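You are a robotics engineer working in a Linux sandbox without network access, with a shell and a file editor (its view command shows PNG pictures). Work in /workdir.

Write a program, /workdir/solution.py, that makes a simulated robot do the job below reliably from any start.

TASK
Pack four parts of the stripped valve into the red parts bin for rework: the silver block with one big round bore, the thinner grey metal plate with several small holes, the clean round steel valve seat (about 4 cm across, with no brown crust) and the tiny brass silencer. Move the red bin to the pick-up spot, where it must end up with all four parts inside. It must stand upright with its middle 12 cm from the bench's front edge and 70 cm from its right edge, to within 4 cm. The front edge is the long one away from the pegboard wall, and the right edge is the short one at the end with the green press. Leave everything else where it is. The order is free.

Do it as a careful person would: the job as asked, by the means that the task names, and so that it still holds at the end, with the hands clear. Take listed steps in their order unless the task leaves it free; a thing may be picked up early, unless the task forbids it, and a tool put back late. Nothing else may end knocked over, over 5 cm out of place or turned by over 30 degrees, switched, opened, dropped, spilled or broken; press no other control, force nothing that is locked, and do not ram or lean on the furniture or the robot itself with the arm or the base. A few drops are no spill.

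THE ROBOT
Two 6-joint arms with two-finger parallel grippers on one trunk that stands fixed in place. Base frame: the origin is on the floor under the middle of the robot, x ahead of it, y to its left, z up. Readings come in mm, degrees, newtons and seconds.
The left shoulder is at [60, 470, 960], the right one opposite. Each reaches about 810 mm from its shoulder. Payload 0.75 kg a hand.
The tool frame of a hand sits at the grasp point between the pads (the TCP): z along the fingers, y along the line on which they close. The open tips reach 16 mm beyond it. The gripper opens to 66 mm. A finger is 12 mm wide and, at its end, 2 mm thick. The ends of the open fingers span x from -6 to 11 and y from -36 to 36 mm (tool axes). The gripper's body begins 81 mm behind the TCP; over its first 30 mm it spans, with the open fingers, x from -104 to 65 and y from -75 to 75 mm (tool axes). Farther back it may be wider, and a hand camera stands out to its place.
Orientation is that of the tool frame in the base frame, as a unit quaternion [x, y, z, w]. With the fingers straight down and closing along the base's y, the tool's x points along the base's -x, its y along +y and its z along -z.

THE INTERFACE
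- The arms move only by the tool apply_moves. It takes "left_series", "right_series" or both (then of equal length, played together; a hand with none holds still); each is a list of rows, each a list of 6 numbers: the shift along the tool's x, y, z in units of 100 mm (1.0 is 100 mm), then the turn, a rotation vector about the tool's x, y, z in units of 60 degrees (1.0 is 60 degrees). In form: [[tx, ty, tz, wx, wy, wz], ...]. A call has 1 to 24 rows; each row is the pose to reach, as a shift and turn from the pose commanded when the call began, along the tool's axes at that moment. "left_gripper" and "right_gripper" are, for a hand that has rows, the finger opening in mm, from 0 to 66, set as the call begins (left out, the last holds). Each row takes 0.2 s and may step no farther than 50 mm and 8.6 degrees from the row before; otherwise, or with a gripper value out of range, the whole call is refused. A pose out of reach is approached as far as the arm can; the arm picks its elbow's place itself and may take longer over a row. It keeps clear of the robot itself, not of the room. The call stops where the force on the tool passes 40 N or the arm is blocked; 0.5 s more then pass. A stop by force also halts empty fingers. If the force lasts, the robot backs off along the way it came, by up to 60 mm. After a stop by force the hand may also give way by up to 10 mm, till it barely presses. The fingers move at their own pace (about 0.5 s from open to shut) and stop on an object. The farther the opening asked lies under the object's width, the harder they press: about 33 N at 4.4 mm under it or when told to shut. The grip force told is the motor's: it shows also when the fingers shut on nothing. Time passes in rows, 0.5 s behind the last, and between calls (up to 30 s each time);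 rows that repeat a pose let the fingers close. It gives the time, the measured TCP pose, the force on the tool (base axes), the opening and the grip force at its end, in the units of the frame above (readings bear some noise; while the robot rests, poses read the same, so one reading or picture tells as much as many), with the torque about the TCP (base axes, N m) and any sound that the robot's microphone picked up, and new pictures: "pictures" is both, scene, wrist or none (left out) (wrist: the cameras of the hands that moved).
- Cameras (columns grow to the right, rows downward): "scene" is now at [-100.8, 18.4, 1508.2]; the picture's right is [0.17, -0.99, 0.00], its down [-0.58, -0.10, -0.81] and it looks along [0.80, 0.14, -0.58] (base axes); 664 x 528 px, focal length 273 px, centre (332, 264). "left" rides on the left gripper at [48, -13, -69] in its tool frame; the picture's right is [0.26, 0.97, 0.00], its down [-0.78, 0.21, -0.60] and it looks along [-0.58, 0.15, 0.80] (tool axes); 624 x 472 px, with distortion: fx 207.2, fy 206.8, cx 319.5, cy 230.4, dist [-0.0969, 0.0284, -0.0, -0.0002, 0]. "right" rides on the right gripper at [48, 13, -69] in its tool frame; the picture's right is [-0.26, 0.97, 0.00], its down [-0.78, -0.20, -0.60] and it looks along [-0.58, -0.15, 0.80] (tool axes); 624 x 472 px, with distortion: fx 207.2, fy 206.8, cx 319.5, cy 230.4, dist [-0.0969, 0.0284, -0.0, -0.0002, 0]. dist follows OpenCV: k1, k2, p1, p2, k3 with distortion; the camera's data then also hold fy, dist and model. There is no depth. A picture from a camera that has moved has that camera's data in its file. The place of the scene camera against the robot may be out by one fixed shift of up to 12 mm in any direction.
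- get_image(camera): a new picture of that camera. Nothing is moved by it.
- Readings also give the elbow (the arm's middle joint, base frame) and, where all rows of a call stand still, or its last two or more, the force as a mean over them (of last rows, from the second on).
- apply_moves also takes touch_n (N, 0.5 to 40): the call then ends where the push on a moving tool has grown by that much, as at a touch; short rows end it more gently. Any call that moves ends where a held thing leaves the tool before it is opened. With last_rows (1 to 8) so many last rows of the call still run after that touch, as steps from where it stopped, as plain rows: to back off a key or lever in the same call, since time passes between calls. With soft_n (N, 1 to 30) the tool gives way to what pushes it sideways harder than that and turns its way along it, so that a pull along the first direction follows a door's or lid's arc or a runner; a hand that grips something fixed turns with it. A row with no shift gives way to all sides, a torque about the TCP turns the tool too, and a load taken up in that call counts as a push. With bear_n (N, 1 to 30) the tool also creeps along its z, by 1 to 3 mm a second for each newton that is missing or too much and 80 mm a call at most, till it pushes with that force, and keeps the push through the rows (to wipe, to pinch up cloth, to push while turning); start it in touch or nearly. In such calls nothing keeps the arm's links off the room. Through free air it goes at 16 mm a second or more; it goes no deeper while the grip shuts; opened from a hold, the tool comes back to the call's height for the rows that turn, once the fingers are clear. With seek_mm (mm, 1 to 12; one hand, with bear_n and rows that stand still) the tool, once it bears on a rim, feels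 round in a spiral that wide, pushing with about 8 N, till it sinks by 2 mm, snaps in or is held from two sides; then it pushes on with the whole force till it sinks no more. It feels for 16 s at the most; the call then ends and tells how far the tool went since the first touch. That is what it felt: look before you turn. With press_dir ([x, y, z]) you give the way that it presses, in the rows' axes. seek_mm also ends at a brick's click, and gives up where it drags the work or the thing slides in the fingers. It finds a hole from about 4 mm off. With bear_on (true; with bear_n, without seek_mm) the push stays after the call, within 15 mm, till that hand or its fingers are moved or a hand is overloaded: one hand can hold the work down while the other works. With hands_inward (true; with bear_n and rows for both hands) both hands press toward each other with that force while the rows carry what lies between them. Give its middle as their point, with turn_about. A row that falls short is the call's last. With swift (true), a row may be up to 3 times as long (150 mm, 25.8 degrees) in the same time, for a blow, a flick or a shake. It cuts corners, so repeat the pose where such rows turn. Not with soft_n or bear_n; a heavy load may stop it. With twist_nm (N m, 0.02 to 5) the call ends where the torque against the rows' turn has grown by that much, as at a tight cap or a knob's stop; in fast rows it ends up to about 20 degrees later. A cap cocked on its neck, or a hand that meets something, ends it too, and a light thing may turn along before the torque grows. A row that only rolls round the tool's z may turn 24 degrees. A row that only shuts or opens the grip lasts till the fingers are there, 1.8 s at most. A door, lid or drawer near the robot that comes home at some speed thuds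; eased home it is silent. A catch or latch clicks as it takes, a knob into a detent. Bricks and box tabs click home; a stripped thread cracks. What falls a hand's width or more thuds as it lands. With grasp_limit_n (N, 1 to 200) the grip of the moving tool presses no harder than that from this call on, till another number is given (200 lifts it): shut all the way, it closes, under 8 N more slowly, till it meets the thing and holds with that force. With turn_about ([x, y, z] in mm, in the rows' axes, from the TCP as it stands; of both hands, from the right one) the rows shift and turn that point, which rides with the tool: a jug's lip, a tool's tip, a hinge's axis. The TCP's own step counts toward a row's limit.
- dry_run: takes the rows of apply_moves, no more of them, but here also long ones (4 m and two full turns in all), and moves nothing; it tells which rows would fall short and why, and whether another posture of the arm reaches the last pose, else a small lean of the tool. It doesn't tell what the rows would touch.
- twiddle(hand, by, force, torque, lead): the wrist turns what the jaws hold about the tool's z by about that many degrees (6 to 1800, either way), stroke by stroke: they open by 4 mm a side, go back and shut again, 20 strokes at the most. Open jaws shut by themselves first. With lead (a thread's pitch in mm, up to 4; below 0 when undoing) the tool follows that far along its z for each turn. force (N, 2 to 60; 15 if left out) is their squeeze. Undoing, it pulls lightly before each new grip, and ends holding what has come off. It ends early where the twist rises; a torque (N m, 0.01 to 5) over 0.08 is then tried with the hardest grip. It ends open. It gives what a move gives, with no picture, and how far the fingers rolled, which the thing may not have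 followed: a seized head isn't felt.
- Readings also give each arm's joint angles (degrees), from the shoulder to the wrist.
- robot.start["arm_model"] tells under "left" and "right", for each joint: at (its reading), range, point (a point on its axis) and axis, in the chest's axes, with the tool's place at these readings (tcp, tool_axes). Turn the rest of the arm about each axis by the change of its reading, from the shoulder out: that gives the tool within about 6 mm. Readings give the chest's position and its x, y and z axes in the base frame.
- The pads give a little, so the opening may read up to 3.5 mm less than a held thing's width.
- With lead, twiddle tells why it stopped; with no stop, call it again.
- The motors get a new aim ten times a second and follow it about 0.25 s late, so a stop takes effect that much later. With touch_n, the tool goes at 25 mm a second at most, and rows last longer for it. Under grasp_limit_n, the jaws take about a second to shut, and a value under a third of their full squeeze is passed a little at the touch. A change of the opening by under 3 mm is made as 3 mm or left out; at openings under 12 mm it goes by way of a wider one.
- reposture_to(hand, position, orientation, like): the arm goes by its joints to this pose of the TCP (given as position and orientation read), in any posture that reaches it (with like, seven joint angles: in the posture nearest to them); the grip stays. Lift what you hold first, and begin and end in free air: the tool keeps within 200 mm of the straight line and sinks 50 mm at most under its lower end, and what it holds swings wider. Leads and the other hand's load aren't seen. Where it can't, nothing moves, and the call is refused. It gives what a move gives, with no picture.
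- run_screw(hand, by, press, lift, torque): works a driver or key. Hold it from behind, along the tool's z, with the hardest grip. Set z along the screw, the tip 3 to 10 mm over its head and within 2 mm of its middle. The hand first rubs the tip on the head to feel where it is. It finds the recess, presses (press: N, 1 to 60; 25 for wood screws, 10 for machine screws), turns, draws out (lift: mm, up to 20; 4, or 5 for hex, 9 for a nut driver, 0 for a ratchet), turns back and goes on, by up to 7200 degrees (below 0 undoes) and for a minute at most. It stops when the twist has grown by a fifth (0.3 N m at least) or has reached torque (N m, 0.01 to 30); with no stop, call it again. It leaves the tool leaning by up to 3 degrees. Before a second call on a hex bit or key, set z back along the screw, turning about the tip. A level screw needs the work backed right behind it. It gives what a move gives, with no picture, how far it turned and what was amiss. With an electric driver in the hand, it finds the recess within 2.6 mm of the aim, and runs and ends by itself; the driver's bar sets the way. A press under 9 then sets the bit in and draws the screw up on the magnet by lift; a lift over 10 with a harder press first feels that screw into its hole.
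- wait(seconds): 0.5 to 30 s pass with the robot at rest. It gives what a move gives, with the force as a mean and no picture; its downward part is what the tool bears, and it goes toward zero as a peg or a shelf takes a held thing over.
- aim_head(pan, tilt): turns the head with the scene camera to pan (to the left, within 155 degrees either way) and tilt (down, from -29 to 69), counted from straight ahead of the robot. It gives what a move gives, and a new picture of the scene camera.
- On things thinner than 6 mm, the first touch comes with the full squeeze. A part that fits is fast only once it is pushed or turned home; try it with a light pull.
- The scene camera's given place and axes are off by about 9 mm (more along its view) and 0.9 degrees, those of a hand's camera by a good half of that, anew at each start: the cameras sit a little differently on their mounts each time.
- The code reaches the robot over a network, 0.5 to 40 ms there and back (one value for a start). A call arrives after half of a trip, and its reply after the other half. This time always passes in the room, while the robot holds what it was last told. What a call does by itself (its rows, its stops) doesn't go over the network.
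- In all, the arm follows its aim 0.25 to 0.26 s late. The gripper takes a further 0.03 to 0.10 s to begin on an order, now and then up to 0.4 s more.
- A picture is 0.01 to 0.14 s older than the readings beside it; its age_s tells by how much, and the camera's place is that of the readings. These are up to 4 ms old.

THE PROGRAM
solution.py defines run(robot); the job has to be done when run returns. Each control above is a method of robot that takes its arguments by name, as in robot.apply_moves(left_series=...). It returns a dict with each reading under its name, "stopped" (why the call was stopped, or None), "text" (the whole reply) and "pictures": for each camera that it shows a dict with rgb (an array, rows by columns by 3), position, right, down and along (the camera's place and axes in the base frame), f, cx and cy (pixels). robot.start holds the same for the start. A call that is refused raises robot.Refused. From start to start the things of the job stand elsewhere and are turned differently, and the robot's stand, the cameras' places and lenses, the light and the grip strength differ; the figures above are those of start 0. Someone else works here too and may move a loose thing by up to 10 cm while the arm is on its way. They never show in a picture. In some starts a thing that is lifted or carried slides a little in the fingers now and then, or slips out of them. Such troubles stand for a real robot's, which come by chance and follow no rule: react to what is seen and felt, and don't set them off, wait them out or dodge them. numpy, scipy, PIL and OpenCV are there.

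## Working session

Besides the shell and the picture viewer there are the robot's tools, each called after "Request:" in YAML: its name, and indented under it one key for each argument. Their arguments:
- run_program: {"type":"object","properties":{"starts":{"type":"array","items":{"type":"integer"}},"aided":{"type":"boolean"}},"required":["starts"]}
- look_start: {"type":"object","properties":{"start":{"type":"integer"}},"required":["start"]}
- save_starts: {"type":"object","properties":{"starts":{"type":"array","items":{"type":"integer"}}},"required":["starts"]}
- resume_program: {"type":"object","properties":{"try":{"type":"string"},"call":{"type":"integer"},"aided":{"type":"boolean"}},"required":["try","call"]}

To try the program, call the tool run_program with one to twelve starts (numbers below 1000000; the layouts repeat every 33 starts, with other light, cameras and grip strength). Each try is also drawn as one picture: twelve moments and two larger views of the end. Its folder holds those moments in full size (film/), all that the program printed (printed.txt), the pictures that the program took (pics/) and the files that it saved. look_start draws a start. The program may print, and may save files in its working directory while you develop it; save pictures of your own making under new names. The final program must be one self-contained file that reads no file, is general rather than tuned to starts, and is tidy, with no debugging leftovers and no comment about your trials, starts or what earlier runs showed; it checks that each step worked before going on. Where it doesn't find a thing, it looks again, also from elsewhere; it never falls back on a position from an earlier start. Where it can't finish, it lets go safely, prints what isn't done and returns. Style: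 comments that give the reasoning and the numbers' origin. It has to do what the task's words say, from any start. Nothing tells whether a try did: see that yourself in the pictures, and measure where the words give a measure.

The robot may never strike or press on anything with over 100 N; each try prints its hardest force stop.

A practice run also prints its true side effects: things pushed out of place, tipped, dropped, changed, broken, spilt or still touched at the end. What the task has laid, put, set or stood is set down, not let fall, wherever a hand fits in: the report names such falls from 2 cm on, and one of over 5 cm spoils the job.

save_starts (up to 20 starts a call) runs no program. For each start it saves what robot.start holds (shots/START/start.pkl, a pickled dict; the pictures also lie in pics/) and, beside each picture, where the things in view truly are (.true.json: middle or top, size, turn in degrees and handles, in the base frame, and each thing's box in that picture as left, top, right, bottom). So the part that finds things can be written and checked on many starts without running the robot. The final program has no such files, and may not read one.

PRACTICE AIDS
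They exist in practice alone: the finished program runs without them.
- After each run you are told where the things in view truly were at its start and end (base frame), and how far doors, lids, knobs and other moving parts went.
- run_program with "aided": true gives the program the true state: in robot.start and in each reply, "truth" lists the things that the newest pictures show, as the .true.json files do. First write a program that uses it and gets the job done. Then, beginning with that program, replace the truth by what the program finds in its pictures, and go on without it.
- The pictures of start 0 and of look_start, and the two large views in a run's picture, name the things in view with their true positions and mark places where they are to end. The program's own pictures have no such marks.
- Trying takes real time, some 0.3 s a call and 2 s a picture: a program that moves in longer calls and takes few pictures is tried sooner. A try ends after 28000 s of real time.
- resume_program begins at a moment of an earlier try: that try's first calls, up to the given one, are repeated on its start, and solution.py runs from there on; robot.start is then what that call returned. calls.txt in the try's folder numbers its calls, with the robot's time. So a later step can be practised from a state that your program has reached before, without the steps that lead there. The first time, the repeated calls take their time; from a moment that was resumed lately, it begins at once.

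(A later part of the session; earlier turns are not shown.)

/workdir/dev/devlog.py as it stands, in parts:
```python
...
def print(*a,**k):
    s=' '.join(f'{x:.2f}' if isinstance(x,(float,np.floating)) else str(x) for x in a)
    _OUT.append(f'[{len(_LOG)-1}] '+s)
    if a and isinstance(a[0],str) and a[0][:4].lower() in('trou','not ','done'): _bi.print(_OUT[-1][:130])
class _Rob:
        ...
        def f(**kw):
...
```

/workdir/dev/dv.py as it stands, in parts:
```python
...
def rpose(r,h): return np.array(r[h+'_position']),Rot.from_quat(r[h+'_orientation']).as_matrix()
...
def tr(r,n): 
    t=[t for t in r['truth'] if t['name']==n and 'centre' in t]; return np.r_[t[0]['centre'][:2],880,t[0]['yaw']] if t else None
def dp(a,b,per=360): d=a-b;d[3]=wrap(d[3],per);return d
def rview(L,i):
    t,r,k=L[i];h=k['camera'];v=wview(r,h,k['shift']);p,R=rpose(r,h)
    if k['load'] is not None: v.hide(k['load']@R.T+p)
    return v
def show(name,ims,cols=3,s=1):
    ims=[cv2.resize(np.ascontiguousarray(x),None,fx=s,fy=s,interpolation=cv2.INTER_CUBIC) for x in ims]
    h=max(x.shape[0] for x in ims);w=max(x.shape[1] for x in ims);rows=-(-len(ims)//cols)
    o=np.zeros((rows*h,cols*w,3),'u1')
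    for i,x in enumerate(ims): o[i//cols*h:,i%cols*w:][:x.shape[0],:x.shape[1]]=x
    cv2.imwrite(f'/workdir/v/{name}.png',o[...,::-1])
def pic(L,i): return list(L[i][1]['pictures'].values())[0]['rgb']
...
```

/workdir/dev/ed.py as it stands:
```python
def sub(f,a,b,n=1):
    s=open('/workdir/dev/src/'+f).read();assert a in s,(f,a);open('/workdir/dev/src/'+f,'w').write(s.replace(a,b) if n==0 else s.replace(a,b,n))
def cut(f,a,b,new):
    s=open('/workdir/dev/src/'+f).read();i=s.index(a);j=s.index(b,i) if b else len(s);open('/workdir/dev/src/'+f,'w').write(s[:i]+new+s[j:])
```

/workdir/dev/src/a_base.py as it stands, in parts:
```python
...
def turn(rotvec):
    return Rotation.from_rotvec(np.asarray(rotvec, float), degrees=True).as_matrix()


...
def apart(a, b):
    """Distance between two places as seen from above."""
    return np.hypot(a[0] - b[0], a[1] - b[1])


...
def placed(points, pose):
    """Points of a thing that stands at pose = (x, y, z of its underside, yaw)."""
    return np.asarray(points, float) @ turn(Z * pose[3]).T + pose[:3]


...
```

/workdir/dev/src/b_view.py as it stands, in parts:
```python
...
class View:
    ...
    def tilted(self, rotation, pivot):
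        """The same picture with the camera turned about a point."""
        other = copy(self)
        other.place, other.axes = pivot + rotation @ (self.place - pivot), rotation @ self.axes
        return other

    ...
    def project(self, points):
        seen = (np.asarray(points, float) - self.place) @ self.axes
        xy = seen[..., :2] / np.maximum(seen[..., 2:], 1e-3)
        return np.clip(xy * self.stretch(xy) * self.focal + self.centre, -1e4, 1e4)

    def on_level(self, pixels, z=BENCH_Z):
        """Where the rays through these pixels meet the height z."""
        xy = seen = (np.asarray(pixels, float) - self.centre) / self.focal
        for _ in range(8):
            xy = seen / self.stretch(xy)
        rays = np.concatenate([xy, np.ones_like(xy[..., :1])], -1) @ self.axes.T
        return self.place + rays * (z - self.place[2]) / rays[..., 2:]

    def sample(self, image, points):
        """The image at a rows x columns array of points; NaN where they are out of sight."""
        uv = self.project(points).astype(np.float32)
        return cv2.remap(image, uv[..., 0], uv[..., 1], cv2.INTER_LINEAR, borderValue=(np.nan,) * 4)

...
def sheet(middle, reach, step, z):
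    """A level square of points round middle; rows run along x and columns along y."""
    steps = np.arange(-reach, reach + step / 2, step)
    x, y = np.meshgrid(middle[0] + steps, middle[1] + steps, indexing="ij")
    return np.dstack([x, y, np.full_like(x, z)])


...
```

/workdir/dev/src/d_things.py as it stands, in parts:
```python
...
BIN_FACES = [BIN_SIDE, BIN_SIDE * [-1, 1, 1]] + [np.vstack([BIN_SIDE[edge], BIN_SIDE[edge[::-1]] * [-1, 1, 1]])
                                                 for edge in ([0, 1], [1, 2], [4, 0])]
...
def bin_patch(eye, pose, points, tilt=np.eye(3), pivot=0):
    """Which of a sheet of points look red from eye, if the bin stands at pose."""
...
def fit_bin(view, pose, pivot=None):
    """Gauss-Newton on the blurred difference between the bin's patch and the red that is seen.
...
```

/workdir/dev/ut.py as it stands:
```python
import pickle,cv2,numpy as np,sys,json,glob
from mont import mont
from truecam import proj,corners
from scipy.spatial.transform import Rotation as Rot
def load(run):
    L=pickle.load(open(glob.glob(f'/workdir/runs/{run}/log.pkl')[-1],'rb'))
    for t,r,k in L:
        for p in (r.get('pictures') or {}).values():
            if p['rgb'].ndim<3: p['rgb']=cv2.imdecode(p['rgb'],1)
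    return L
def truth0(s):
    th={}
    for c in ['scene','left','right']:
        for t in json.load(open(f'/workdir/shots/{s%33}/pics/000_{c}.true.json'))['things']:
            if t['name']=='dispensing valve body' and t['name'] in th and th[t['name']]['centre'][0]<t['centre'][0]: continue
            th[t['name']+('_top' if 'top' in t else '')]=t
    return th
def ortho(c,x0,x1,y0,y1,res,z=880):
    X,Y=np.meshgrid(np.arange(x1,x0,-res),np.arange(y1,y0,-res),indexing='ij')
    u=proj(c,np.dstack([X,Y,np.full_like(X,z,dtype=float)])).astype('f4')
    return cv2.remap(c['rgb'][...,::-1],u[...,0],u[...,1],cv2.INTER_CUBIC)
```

View /workdir/v/a.png

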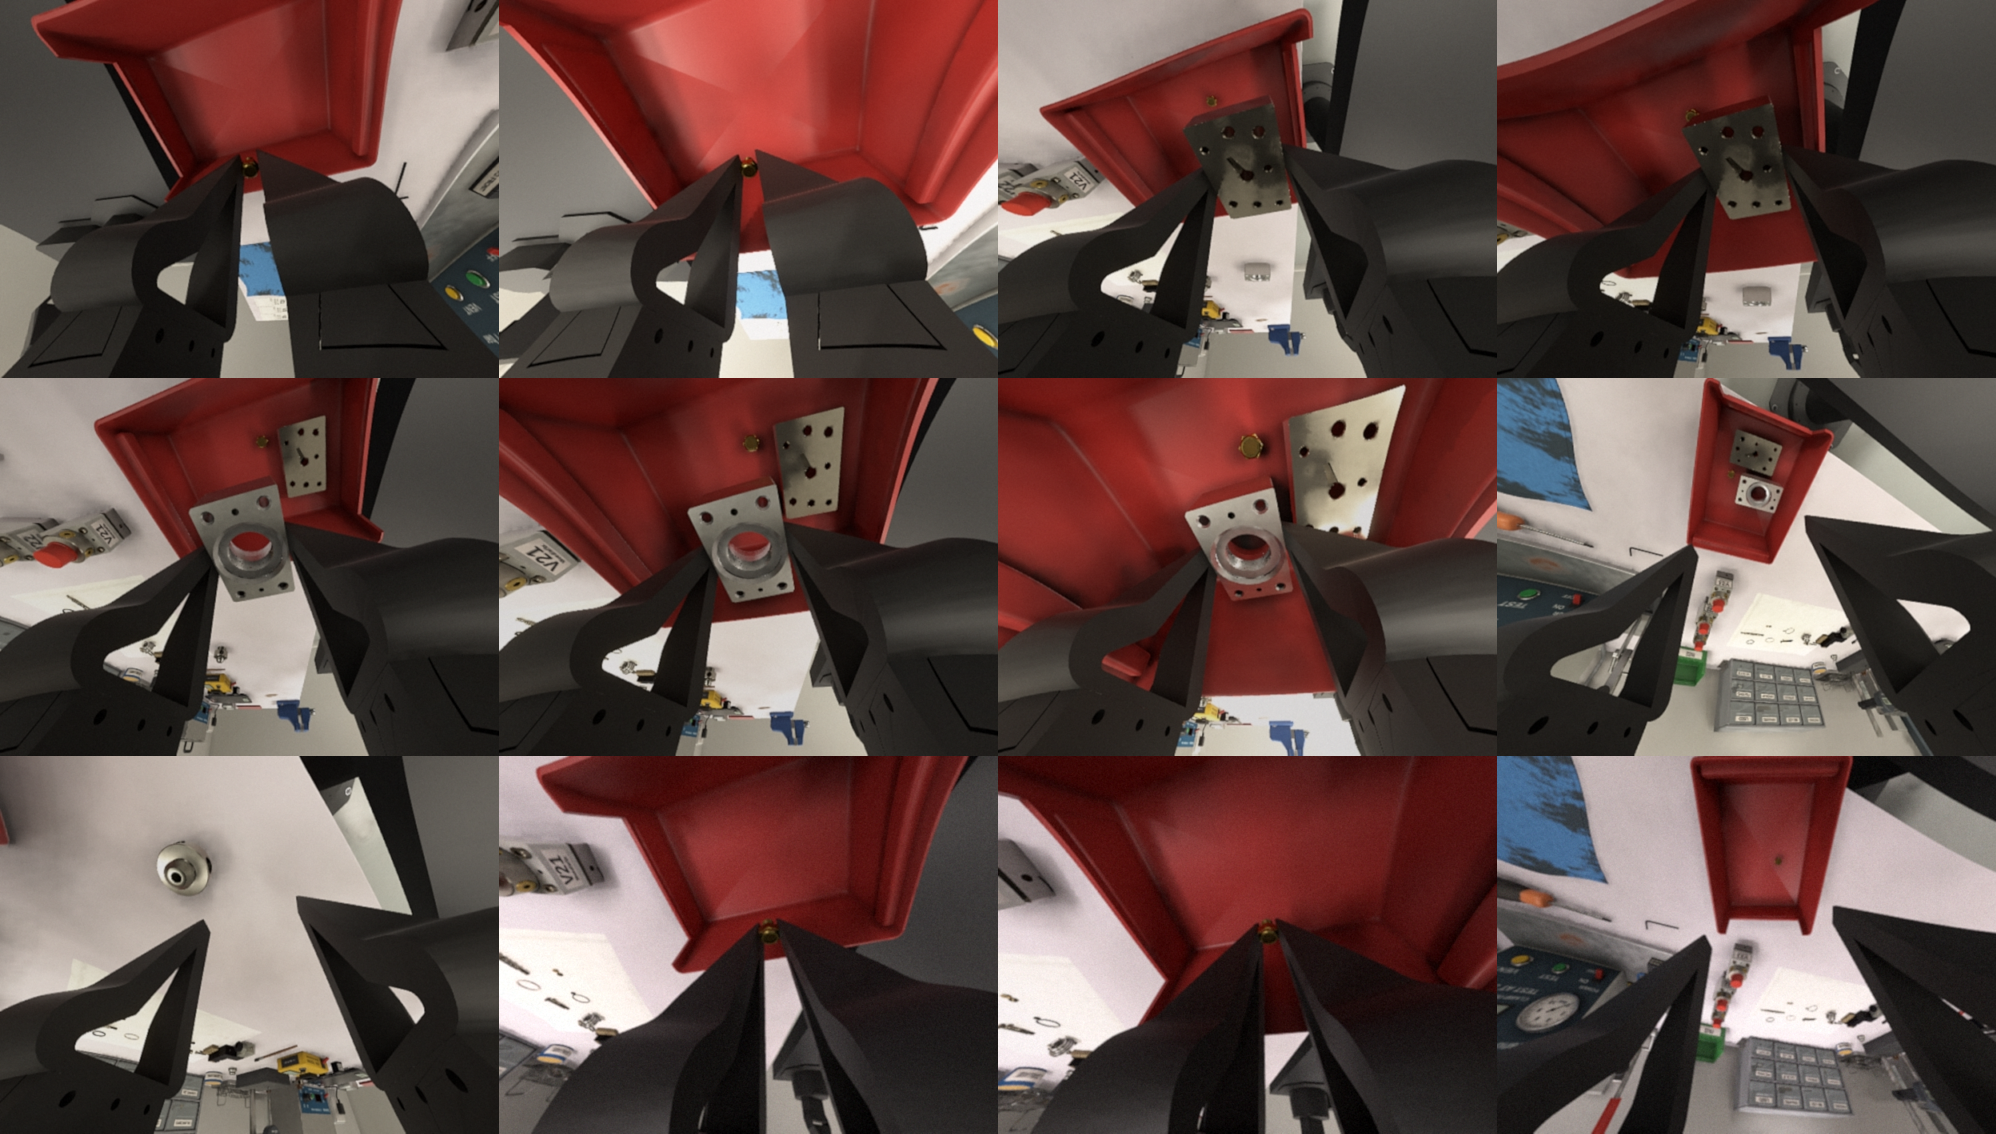

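View /workdir/runs/012_start1/film.png

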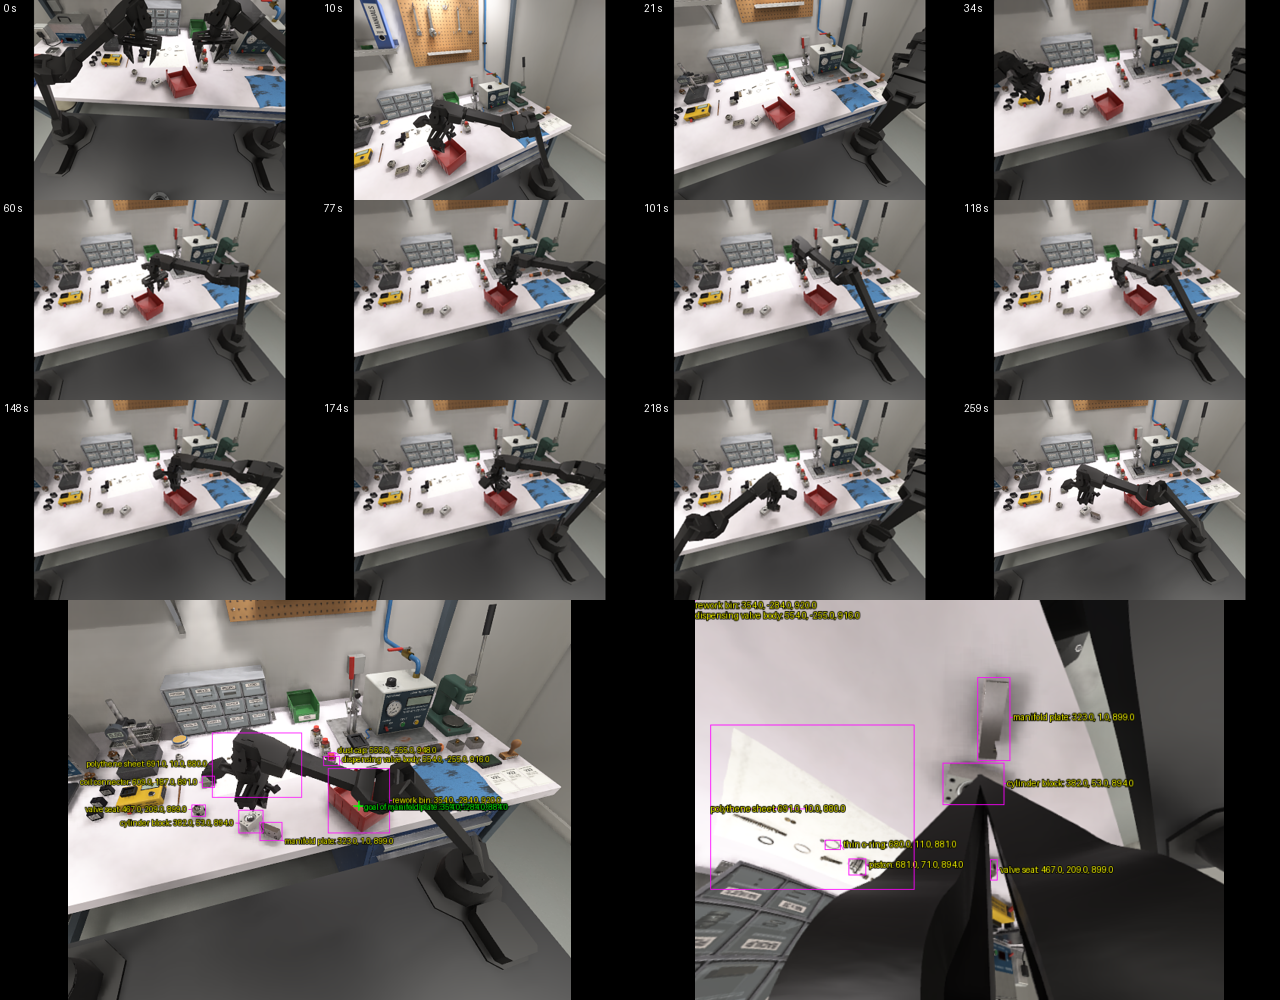

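```bash
cd /workdir/dev
cat > t1.py <<'E'
from dv import *
ims=[]
for run,ids in (('012_start9',(62,86,182,277)),('012_start1',(117,146))):
  L=load(run);f0=None
  for i in ids:
    t,r,k=L[i];v=rview(L,i);p,R=rpose(r,k['camera']);f=fit_bin(v,k['bin'],p);w=v.tilted(f.tilt,p)
    im=cv2.resize(pic(L,i),None,fx=2,fy=2,interpolation=cv2.INTER_CUBIC)
    for F in BIN_FACES:
        for a,b in zip(F,np.roll(F,1,0)):
            u=(w.project(placed(np.linspace(a,b,30),f.pose))+.5)*2-.5
            cv2.polylines(im,[np.rint(u*8).astype('i4')],False,(0,255,0),1,cv2.LINE_AA,3)
    ims.append(im[:560,:1100]);print(i,f.pose,f.misfit)
show('a',ims,2,.85)
E
python t1.py
```

```text
62 [ 344.5 -242.9  881.8  276.5] 0.038881265
86 [ 337.9 -242.   882.5  278.6] 0.10839552
182 [ 341.7 -242.9  880.6  276.7] 0.048769847
277 [ 334.6 -245.6  882.9  278.5] 0.033520628
117 [ 360.1 -285.7  882.7  107.9] 0.08315788
146 [ 356.  -282.7  882.1  107.1] 0.06513439
```

View /workdir/v/a.png

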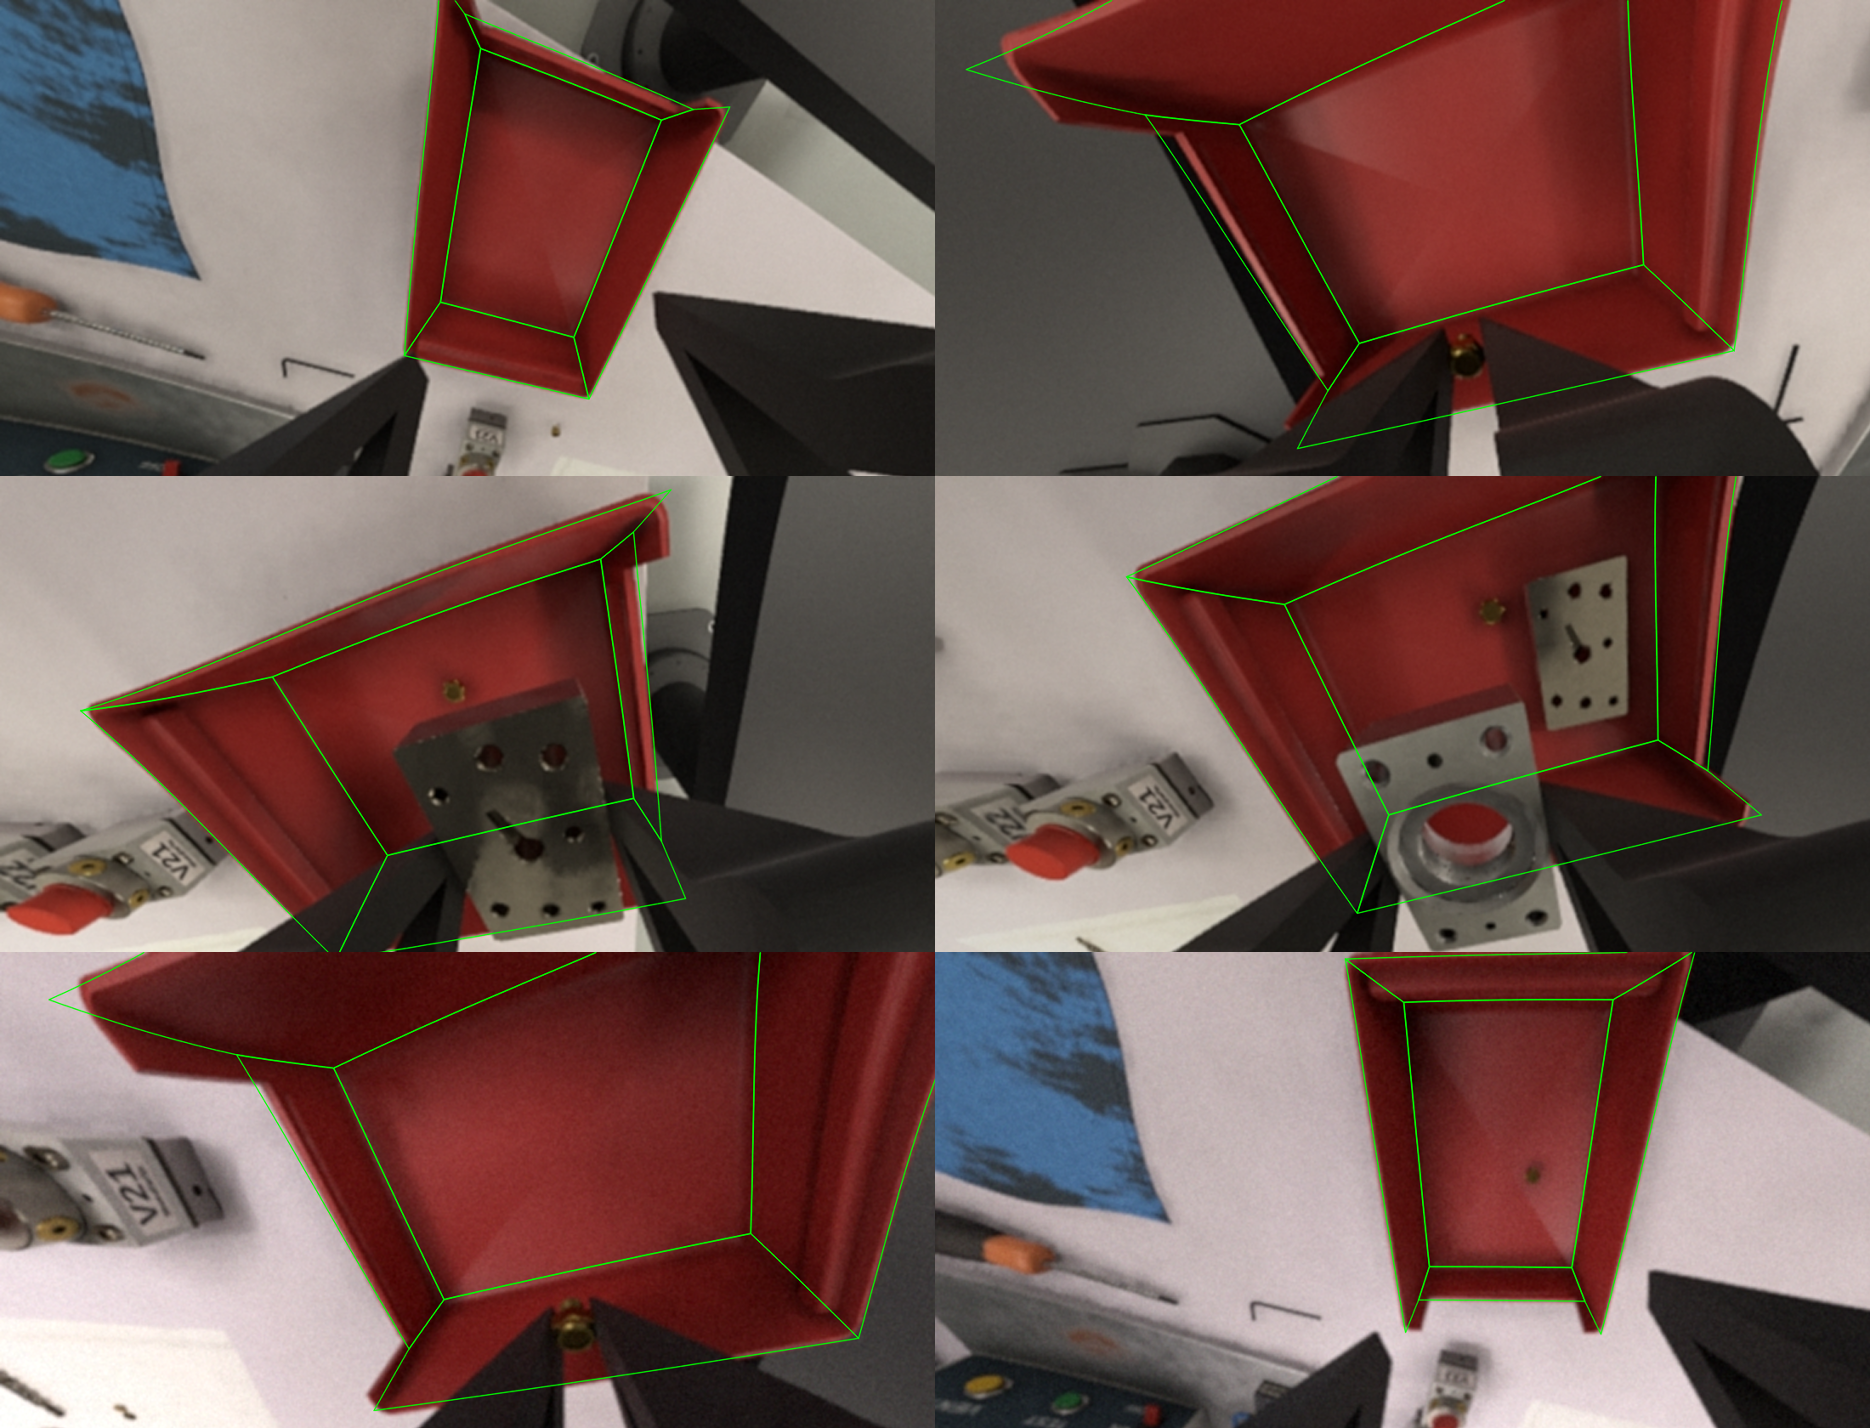

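```bash
cd /workdir/dev && cat > t_binmodel.py <<'E'
from dv import *
import dv
np.set_printoptions(precision=1,suppress=True,linewidth=190)
def faces(q):
    wb,wt,bb,bt,fb,fl,ft,lip,pin,ph=q
    wl=wb+(wt-wb)*lip/80
    S=np.array([[wb,-fb,0],[wb,bb,0],[wt,bt,80],[wt,-ft,80],[wl,-fl,lip]])
    post=np.array([S[3],S[4],[pin,-fl,lip],[pin,-ft,ph]])
    m=[-1,1,1]
    return [S,S*m,post,post*m]+[np.vstack([S[e],S[e[::-1]]*m]) for e in ([0,1],[1,2],[4,0])]
q=np.array([56.2,60.5,82.4,83.6,77.4,79,79,42,51,80.])
V=[]
for run in ('012_start9','012_start1','011_start9'):
  L=load(run);n=0
  for i,(t,r,k) in enumerate(L):
    if 'camera' in k and k['bin'] is not None and ('inspect_bin' in t or t.endswith('pack/look') or t.endswith('move_bin/look') or 'inspect' in t):
        p,R=rpose(r,k['camera']);T=tr(r,'rework bin')
        if p[2]<880+105 or T is None or apart(T,p)>200 or r[k['camera']+'_grip_width']<5: continue
        if 'inspect_bin' in t:
            n+=1
            if n>3: continue
        v=rview(L,i);dv.BIN_FACES[:]=faces(q);f=fit_bin(v,T,p)
        if f.misfit<.15: V.append([v,p,np.r_[f.pose,Rot.from_matrix(f.tilt).as_rotvec(True)[:2]],run[-7:]+f' {i} {t[-16:]}',T])
print(len(V))
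for it in range(5):
    A=np.eye(10)*.02;b=np.zeros(10);back=[];tot=0
    for v,p,x,n,T in V:
        pts=sheet(v.on_level(v.project(x[:3]+Z*56),960),170,.7,960);seen=v.sample(v.red,pts)
        def diff(x,q):
            dv.BIN_FACES[:]=faces(q);return cv2.GaussianBlur(np.nan_to_num(bin_patch(v.place,x[:4],pts,turn([x[4],x[5],0]),p)-seen),(0,0),2)[::3,::3].ravel().astype(float)
        r=diff(x,q);tot+=r@r
        J=np.array([(diff(x+d,q)-diff(x-d,q))/(2*d.sum()) for d in np.diag([1,1,1.5,.7,.5,.5])]);K=np.array([(diff(x,q+d)-diff(x,q-d))/2 for d in np.eye(10)])
        Hi=np.linalg.inv(J@J.T+np.diag([0,0,.3,0,.1,.1])+1e-3*np.eye(6));g=J@r+np.diag([0,0,.3,0,.1,.1])@(x-np.r_[x[:2],880,x[3],0,0]);C=J@K.T
        A+=K@K.T-C.T@Hi@C;b+=K@r-C.T@Hi@g;back.append((Hi,g,C))
    dq=-np.linalg.solve(A,b);q=q+dq
    for w,(Hi,g,C) in zip(V,back): w[2]=w[2]-Hi@(g+C@dq)
    print(round(tot),q)
print(1/np.sqrt(np.diag(A)))
for v,p,x,n,T in V: print(n,round(p[2]-880),dp(x[:4],T),x[4:])
E
python t_binmodel.py
```

```text
43
4608 [55.9 60.9 80.3 85.2 77.5 79.8 79.2 44.2 50.3 81.6]
4557 [55.5 61.  78.7 85.3 77.7 80.  79.4 45.4 50.  82.5]
4551 [55.3 61.1 77.7 84.8 79.9 80.5 80.3 45.8 50.1 82.4]
4617 [55.7 61.1 76.2 84.3 79.7 81.1 81.1 45.9 50.2 82.3]
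4589 [55.7 61.2 76.1 84.  80.  81.3 81.6 46.5 50.1 82.5]
[0.3 0.1 1.  0.3 0.6 0.2 0.3 0.4 0.3 0.8]
_start9 14 rch/inspect/look 200 [ 8.1 -0.3 -0.9  3.5] [-2.3  1.8]
_start9 16 rch/inspect/look 194 [ 6.5 -2.5 -1.5  3.1] [0.6 1.9]
_start9 20 rch/inspect/look 195 [-5.7 -0.9  1.  -3.7] [5.  2.9]
_start9 22 rch/inspect/look 194 [ 1.   2.  -2.3 -2.8] [2.  0.9]
_start9 24 bin/inspect/look 191 [ 4.5 -7.5  0.1 -1.3] [ 1.4 -1.1]
_start9 30 move_bin/look 125 [ 1.5 -5.7 -0.3 -1.1] [ 1.6 -0.1]
_start9 62 bin/inspect/look 197 [ 0.7 -8.   0.2 -0.4] [ 0.9 -0.7]
_start9 86 fetch/pack/look 113 [-0.6 -3.6 -0.3 -0.1] [2.4 0.2]
_start9 116 bin/inspect/look 200 [ 1.2 -5.9  0.9 -0.5] [ 1.6 -0.8]
_start9 182 fetch/pack/look 116 [ 1.1 -5.9 -0.3  0.1] [ 2.1 -0.3]
_start9 277 fetch/pack/look 125 [ 1.6 -4.5  0.2  0. ] [ 2.4 -0.7]
_start9 331 rch/inspect/look 199 [ 2.8 -1.  -0.7 -0.8] [ 1.9 -1. ]
_start9 333 rch/inspect/look 199 [ 2.2  0.3  0.4 -1.1] [ 2.6 -1.1]
_start9 363 rch/inspect/look 199 [ 1.3 -6.  -0.5 -0.4] [ 2.1 -0.4]
_start9 365 rch/inspect/look 198 [ 3.4 -3.3 -0.3 -0.6] [ 1.1 -1.3]
_start9 367 rch/inspect/look 201 [ 2.7 -8.1  0.6 -0.1] [ 1.5 -0.3]
_start9 374 move_bin/look 125 [ 0.4 -5.3 -0.4  0.2] [ 1.9 -1.2]
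_start9 403 tch/inspect/look 179 [ 1.9 -6.4 -0.1 -0.8] [1.9 0.2]
_start9 411 move_bin/look 126 [ 3.2 -6.9 -0.7 -0.4] [ 1.5 -0.4]
_start1 14 rch/inspect/look 200 [-4.7 13.3 -6.7  0.9] [ 9.2 -1.7]
_start1 24 rch/inspect/look 198 [-7.4  1.5 13.3 -4.1] [ 0.2 -1.4]
_start1 26 rch/inspect/look 197 [ 4.1  0.2  0.8 -3.8] [-2.1 -2.8]
_start1 28 bin/inspect/look 198 [ 1.8 -6.2  0.5 -4.1] [-1.8 -2.9]
_start1 34 move_bin/look 126 [ 5.1 -3.4  0.2 -4.5] [-1.9 -2.6]
_start1 64 bin/inspect/look 198 [ 0.1 -1.5 -0.2 -4. ] [-1.7 -2.1]
_start1 117 fetch/pack/look 114 [-3.3 -2.1 -0.6 -4.6] [-0.8 -2.6]
_start1 146 bin/inspect/look 202 [-0.1 -0.1  0.3 -4. ] [-1.3 -2.3]
_start9 14 rch/inspect/look 201 [ 8.6 -2.3 -0.1  3.9] [-2.9  1.7]
_start9 16 rch/inspect/look 194 [ 6.5 -3.  -0.5  3.3] [0.2 1.7]
_start9 20 rch/inspect/look 196 [-4.5 -3.9  1.7 -3.2] [4.2 2.3]
_start9 22 rch/inspect/look 192 [ 1.   1.8 -1.6 -2.9] [2.2 0.8]
_start9 24 bin/inspect/look 191 [ 4.2 -7.5  0.1 -1.4] [ 1.5 -1. ]
_start9 29 move_bin/look 123 [ 1.8 -5.8 -0.4 -1.2] [ 1.6 -0.1]
_start9 59 bin/inspect/look 197 [ 3.7 -7.9  0.7 -0.8] [ 1.1 -1.6]
_start9 95 fetch/pack/look 174 [-0.3 -6.4 -0.5 -0.8] [1.1 0.8]
_start9 125 bin/inspect/look 197 [ 2.1 -7.4  0.5 -0.5] [ 1.2 -1.2]
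_start9 206 fetch/pack/look 169 [ 0.2 -9.3 -0.  -0.5] [-0.  -0.4]
_start9 208 fetch/pack/look 171 [ 0.7 -7.6  0.4 -0.7] [ 0.5 -0.4]
_start9 210 fetch/pack/look 169 [  1.5 -10.1   0.2  -0.5] [-0.7 -0.8]
_start9 239 rch/inspect/look 200 [ 0.6 -2.4 -0.9 -1.3] [ 1.6 -0.5]
_start9 246 move_bin/look 125 [-0.3 -5.4 -0.7 -0.1] [ 1.9 -1. ]
_start9 330 fetch/pack/look 172 [ 0.5 -5.9 -0.6 -0.3] [ 1.8 -0.2]
_start9 332 fetch/pack/look 171 [ 1.7 -7.3  0.3  0. ] [ 0.7 -0.7]
```

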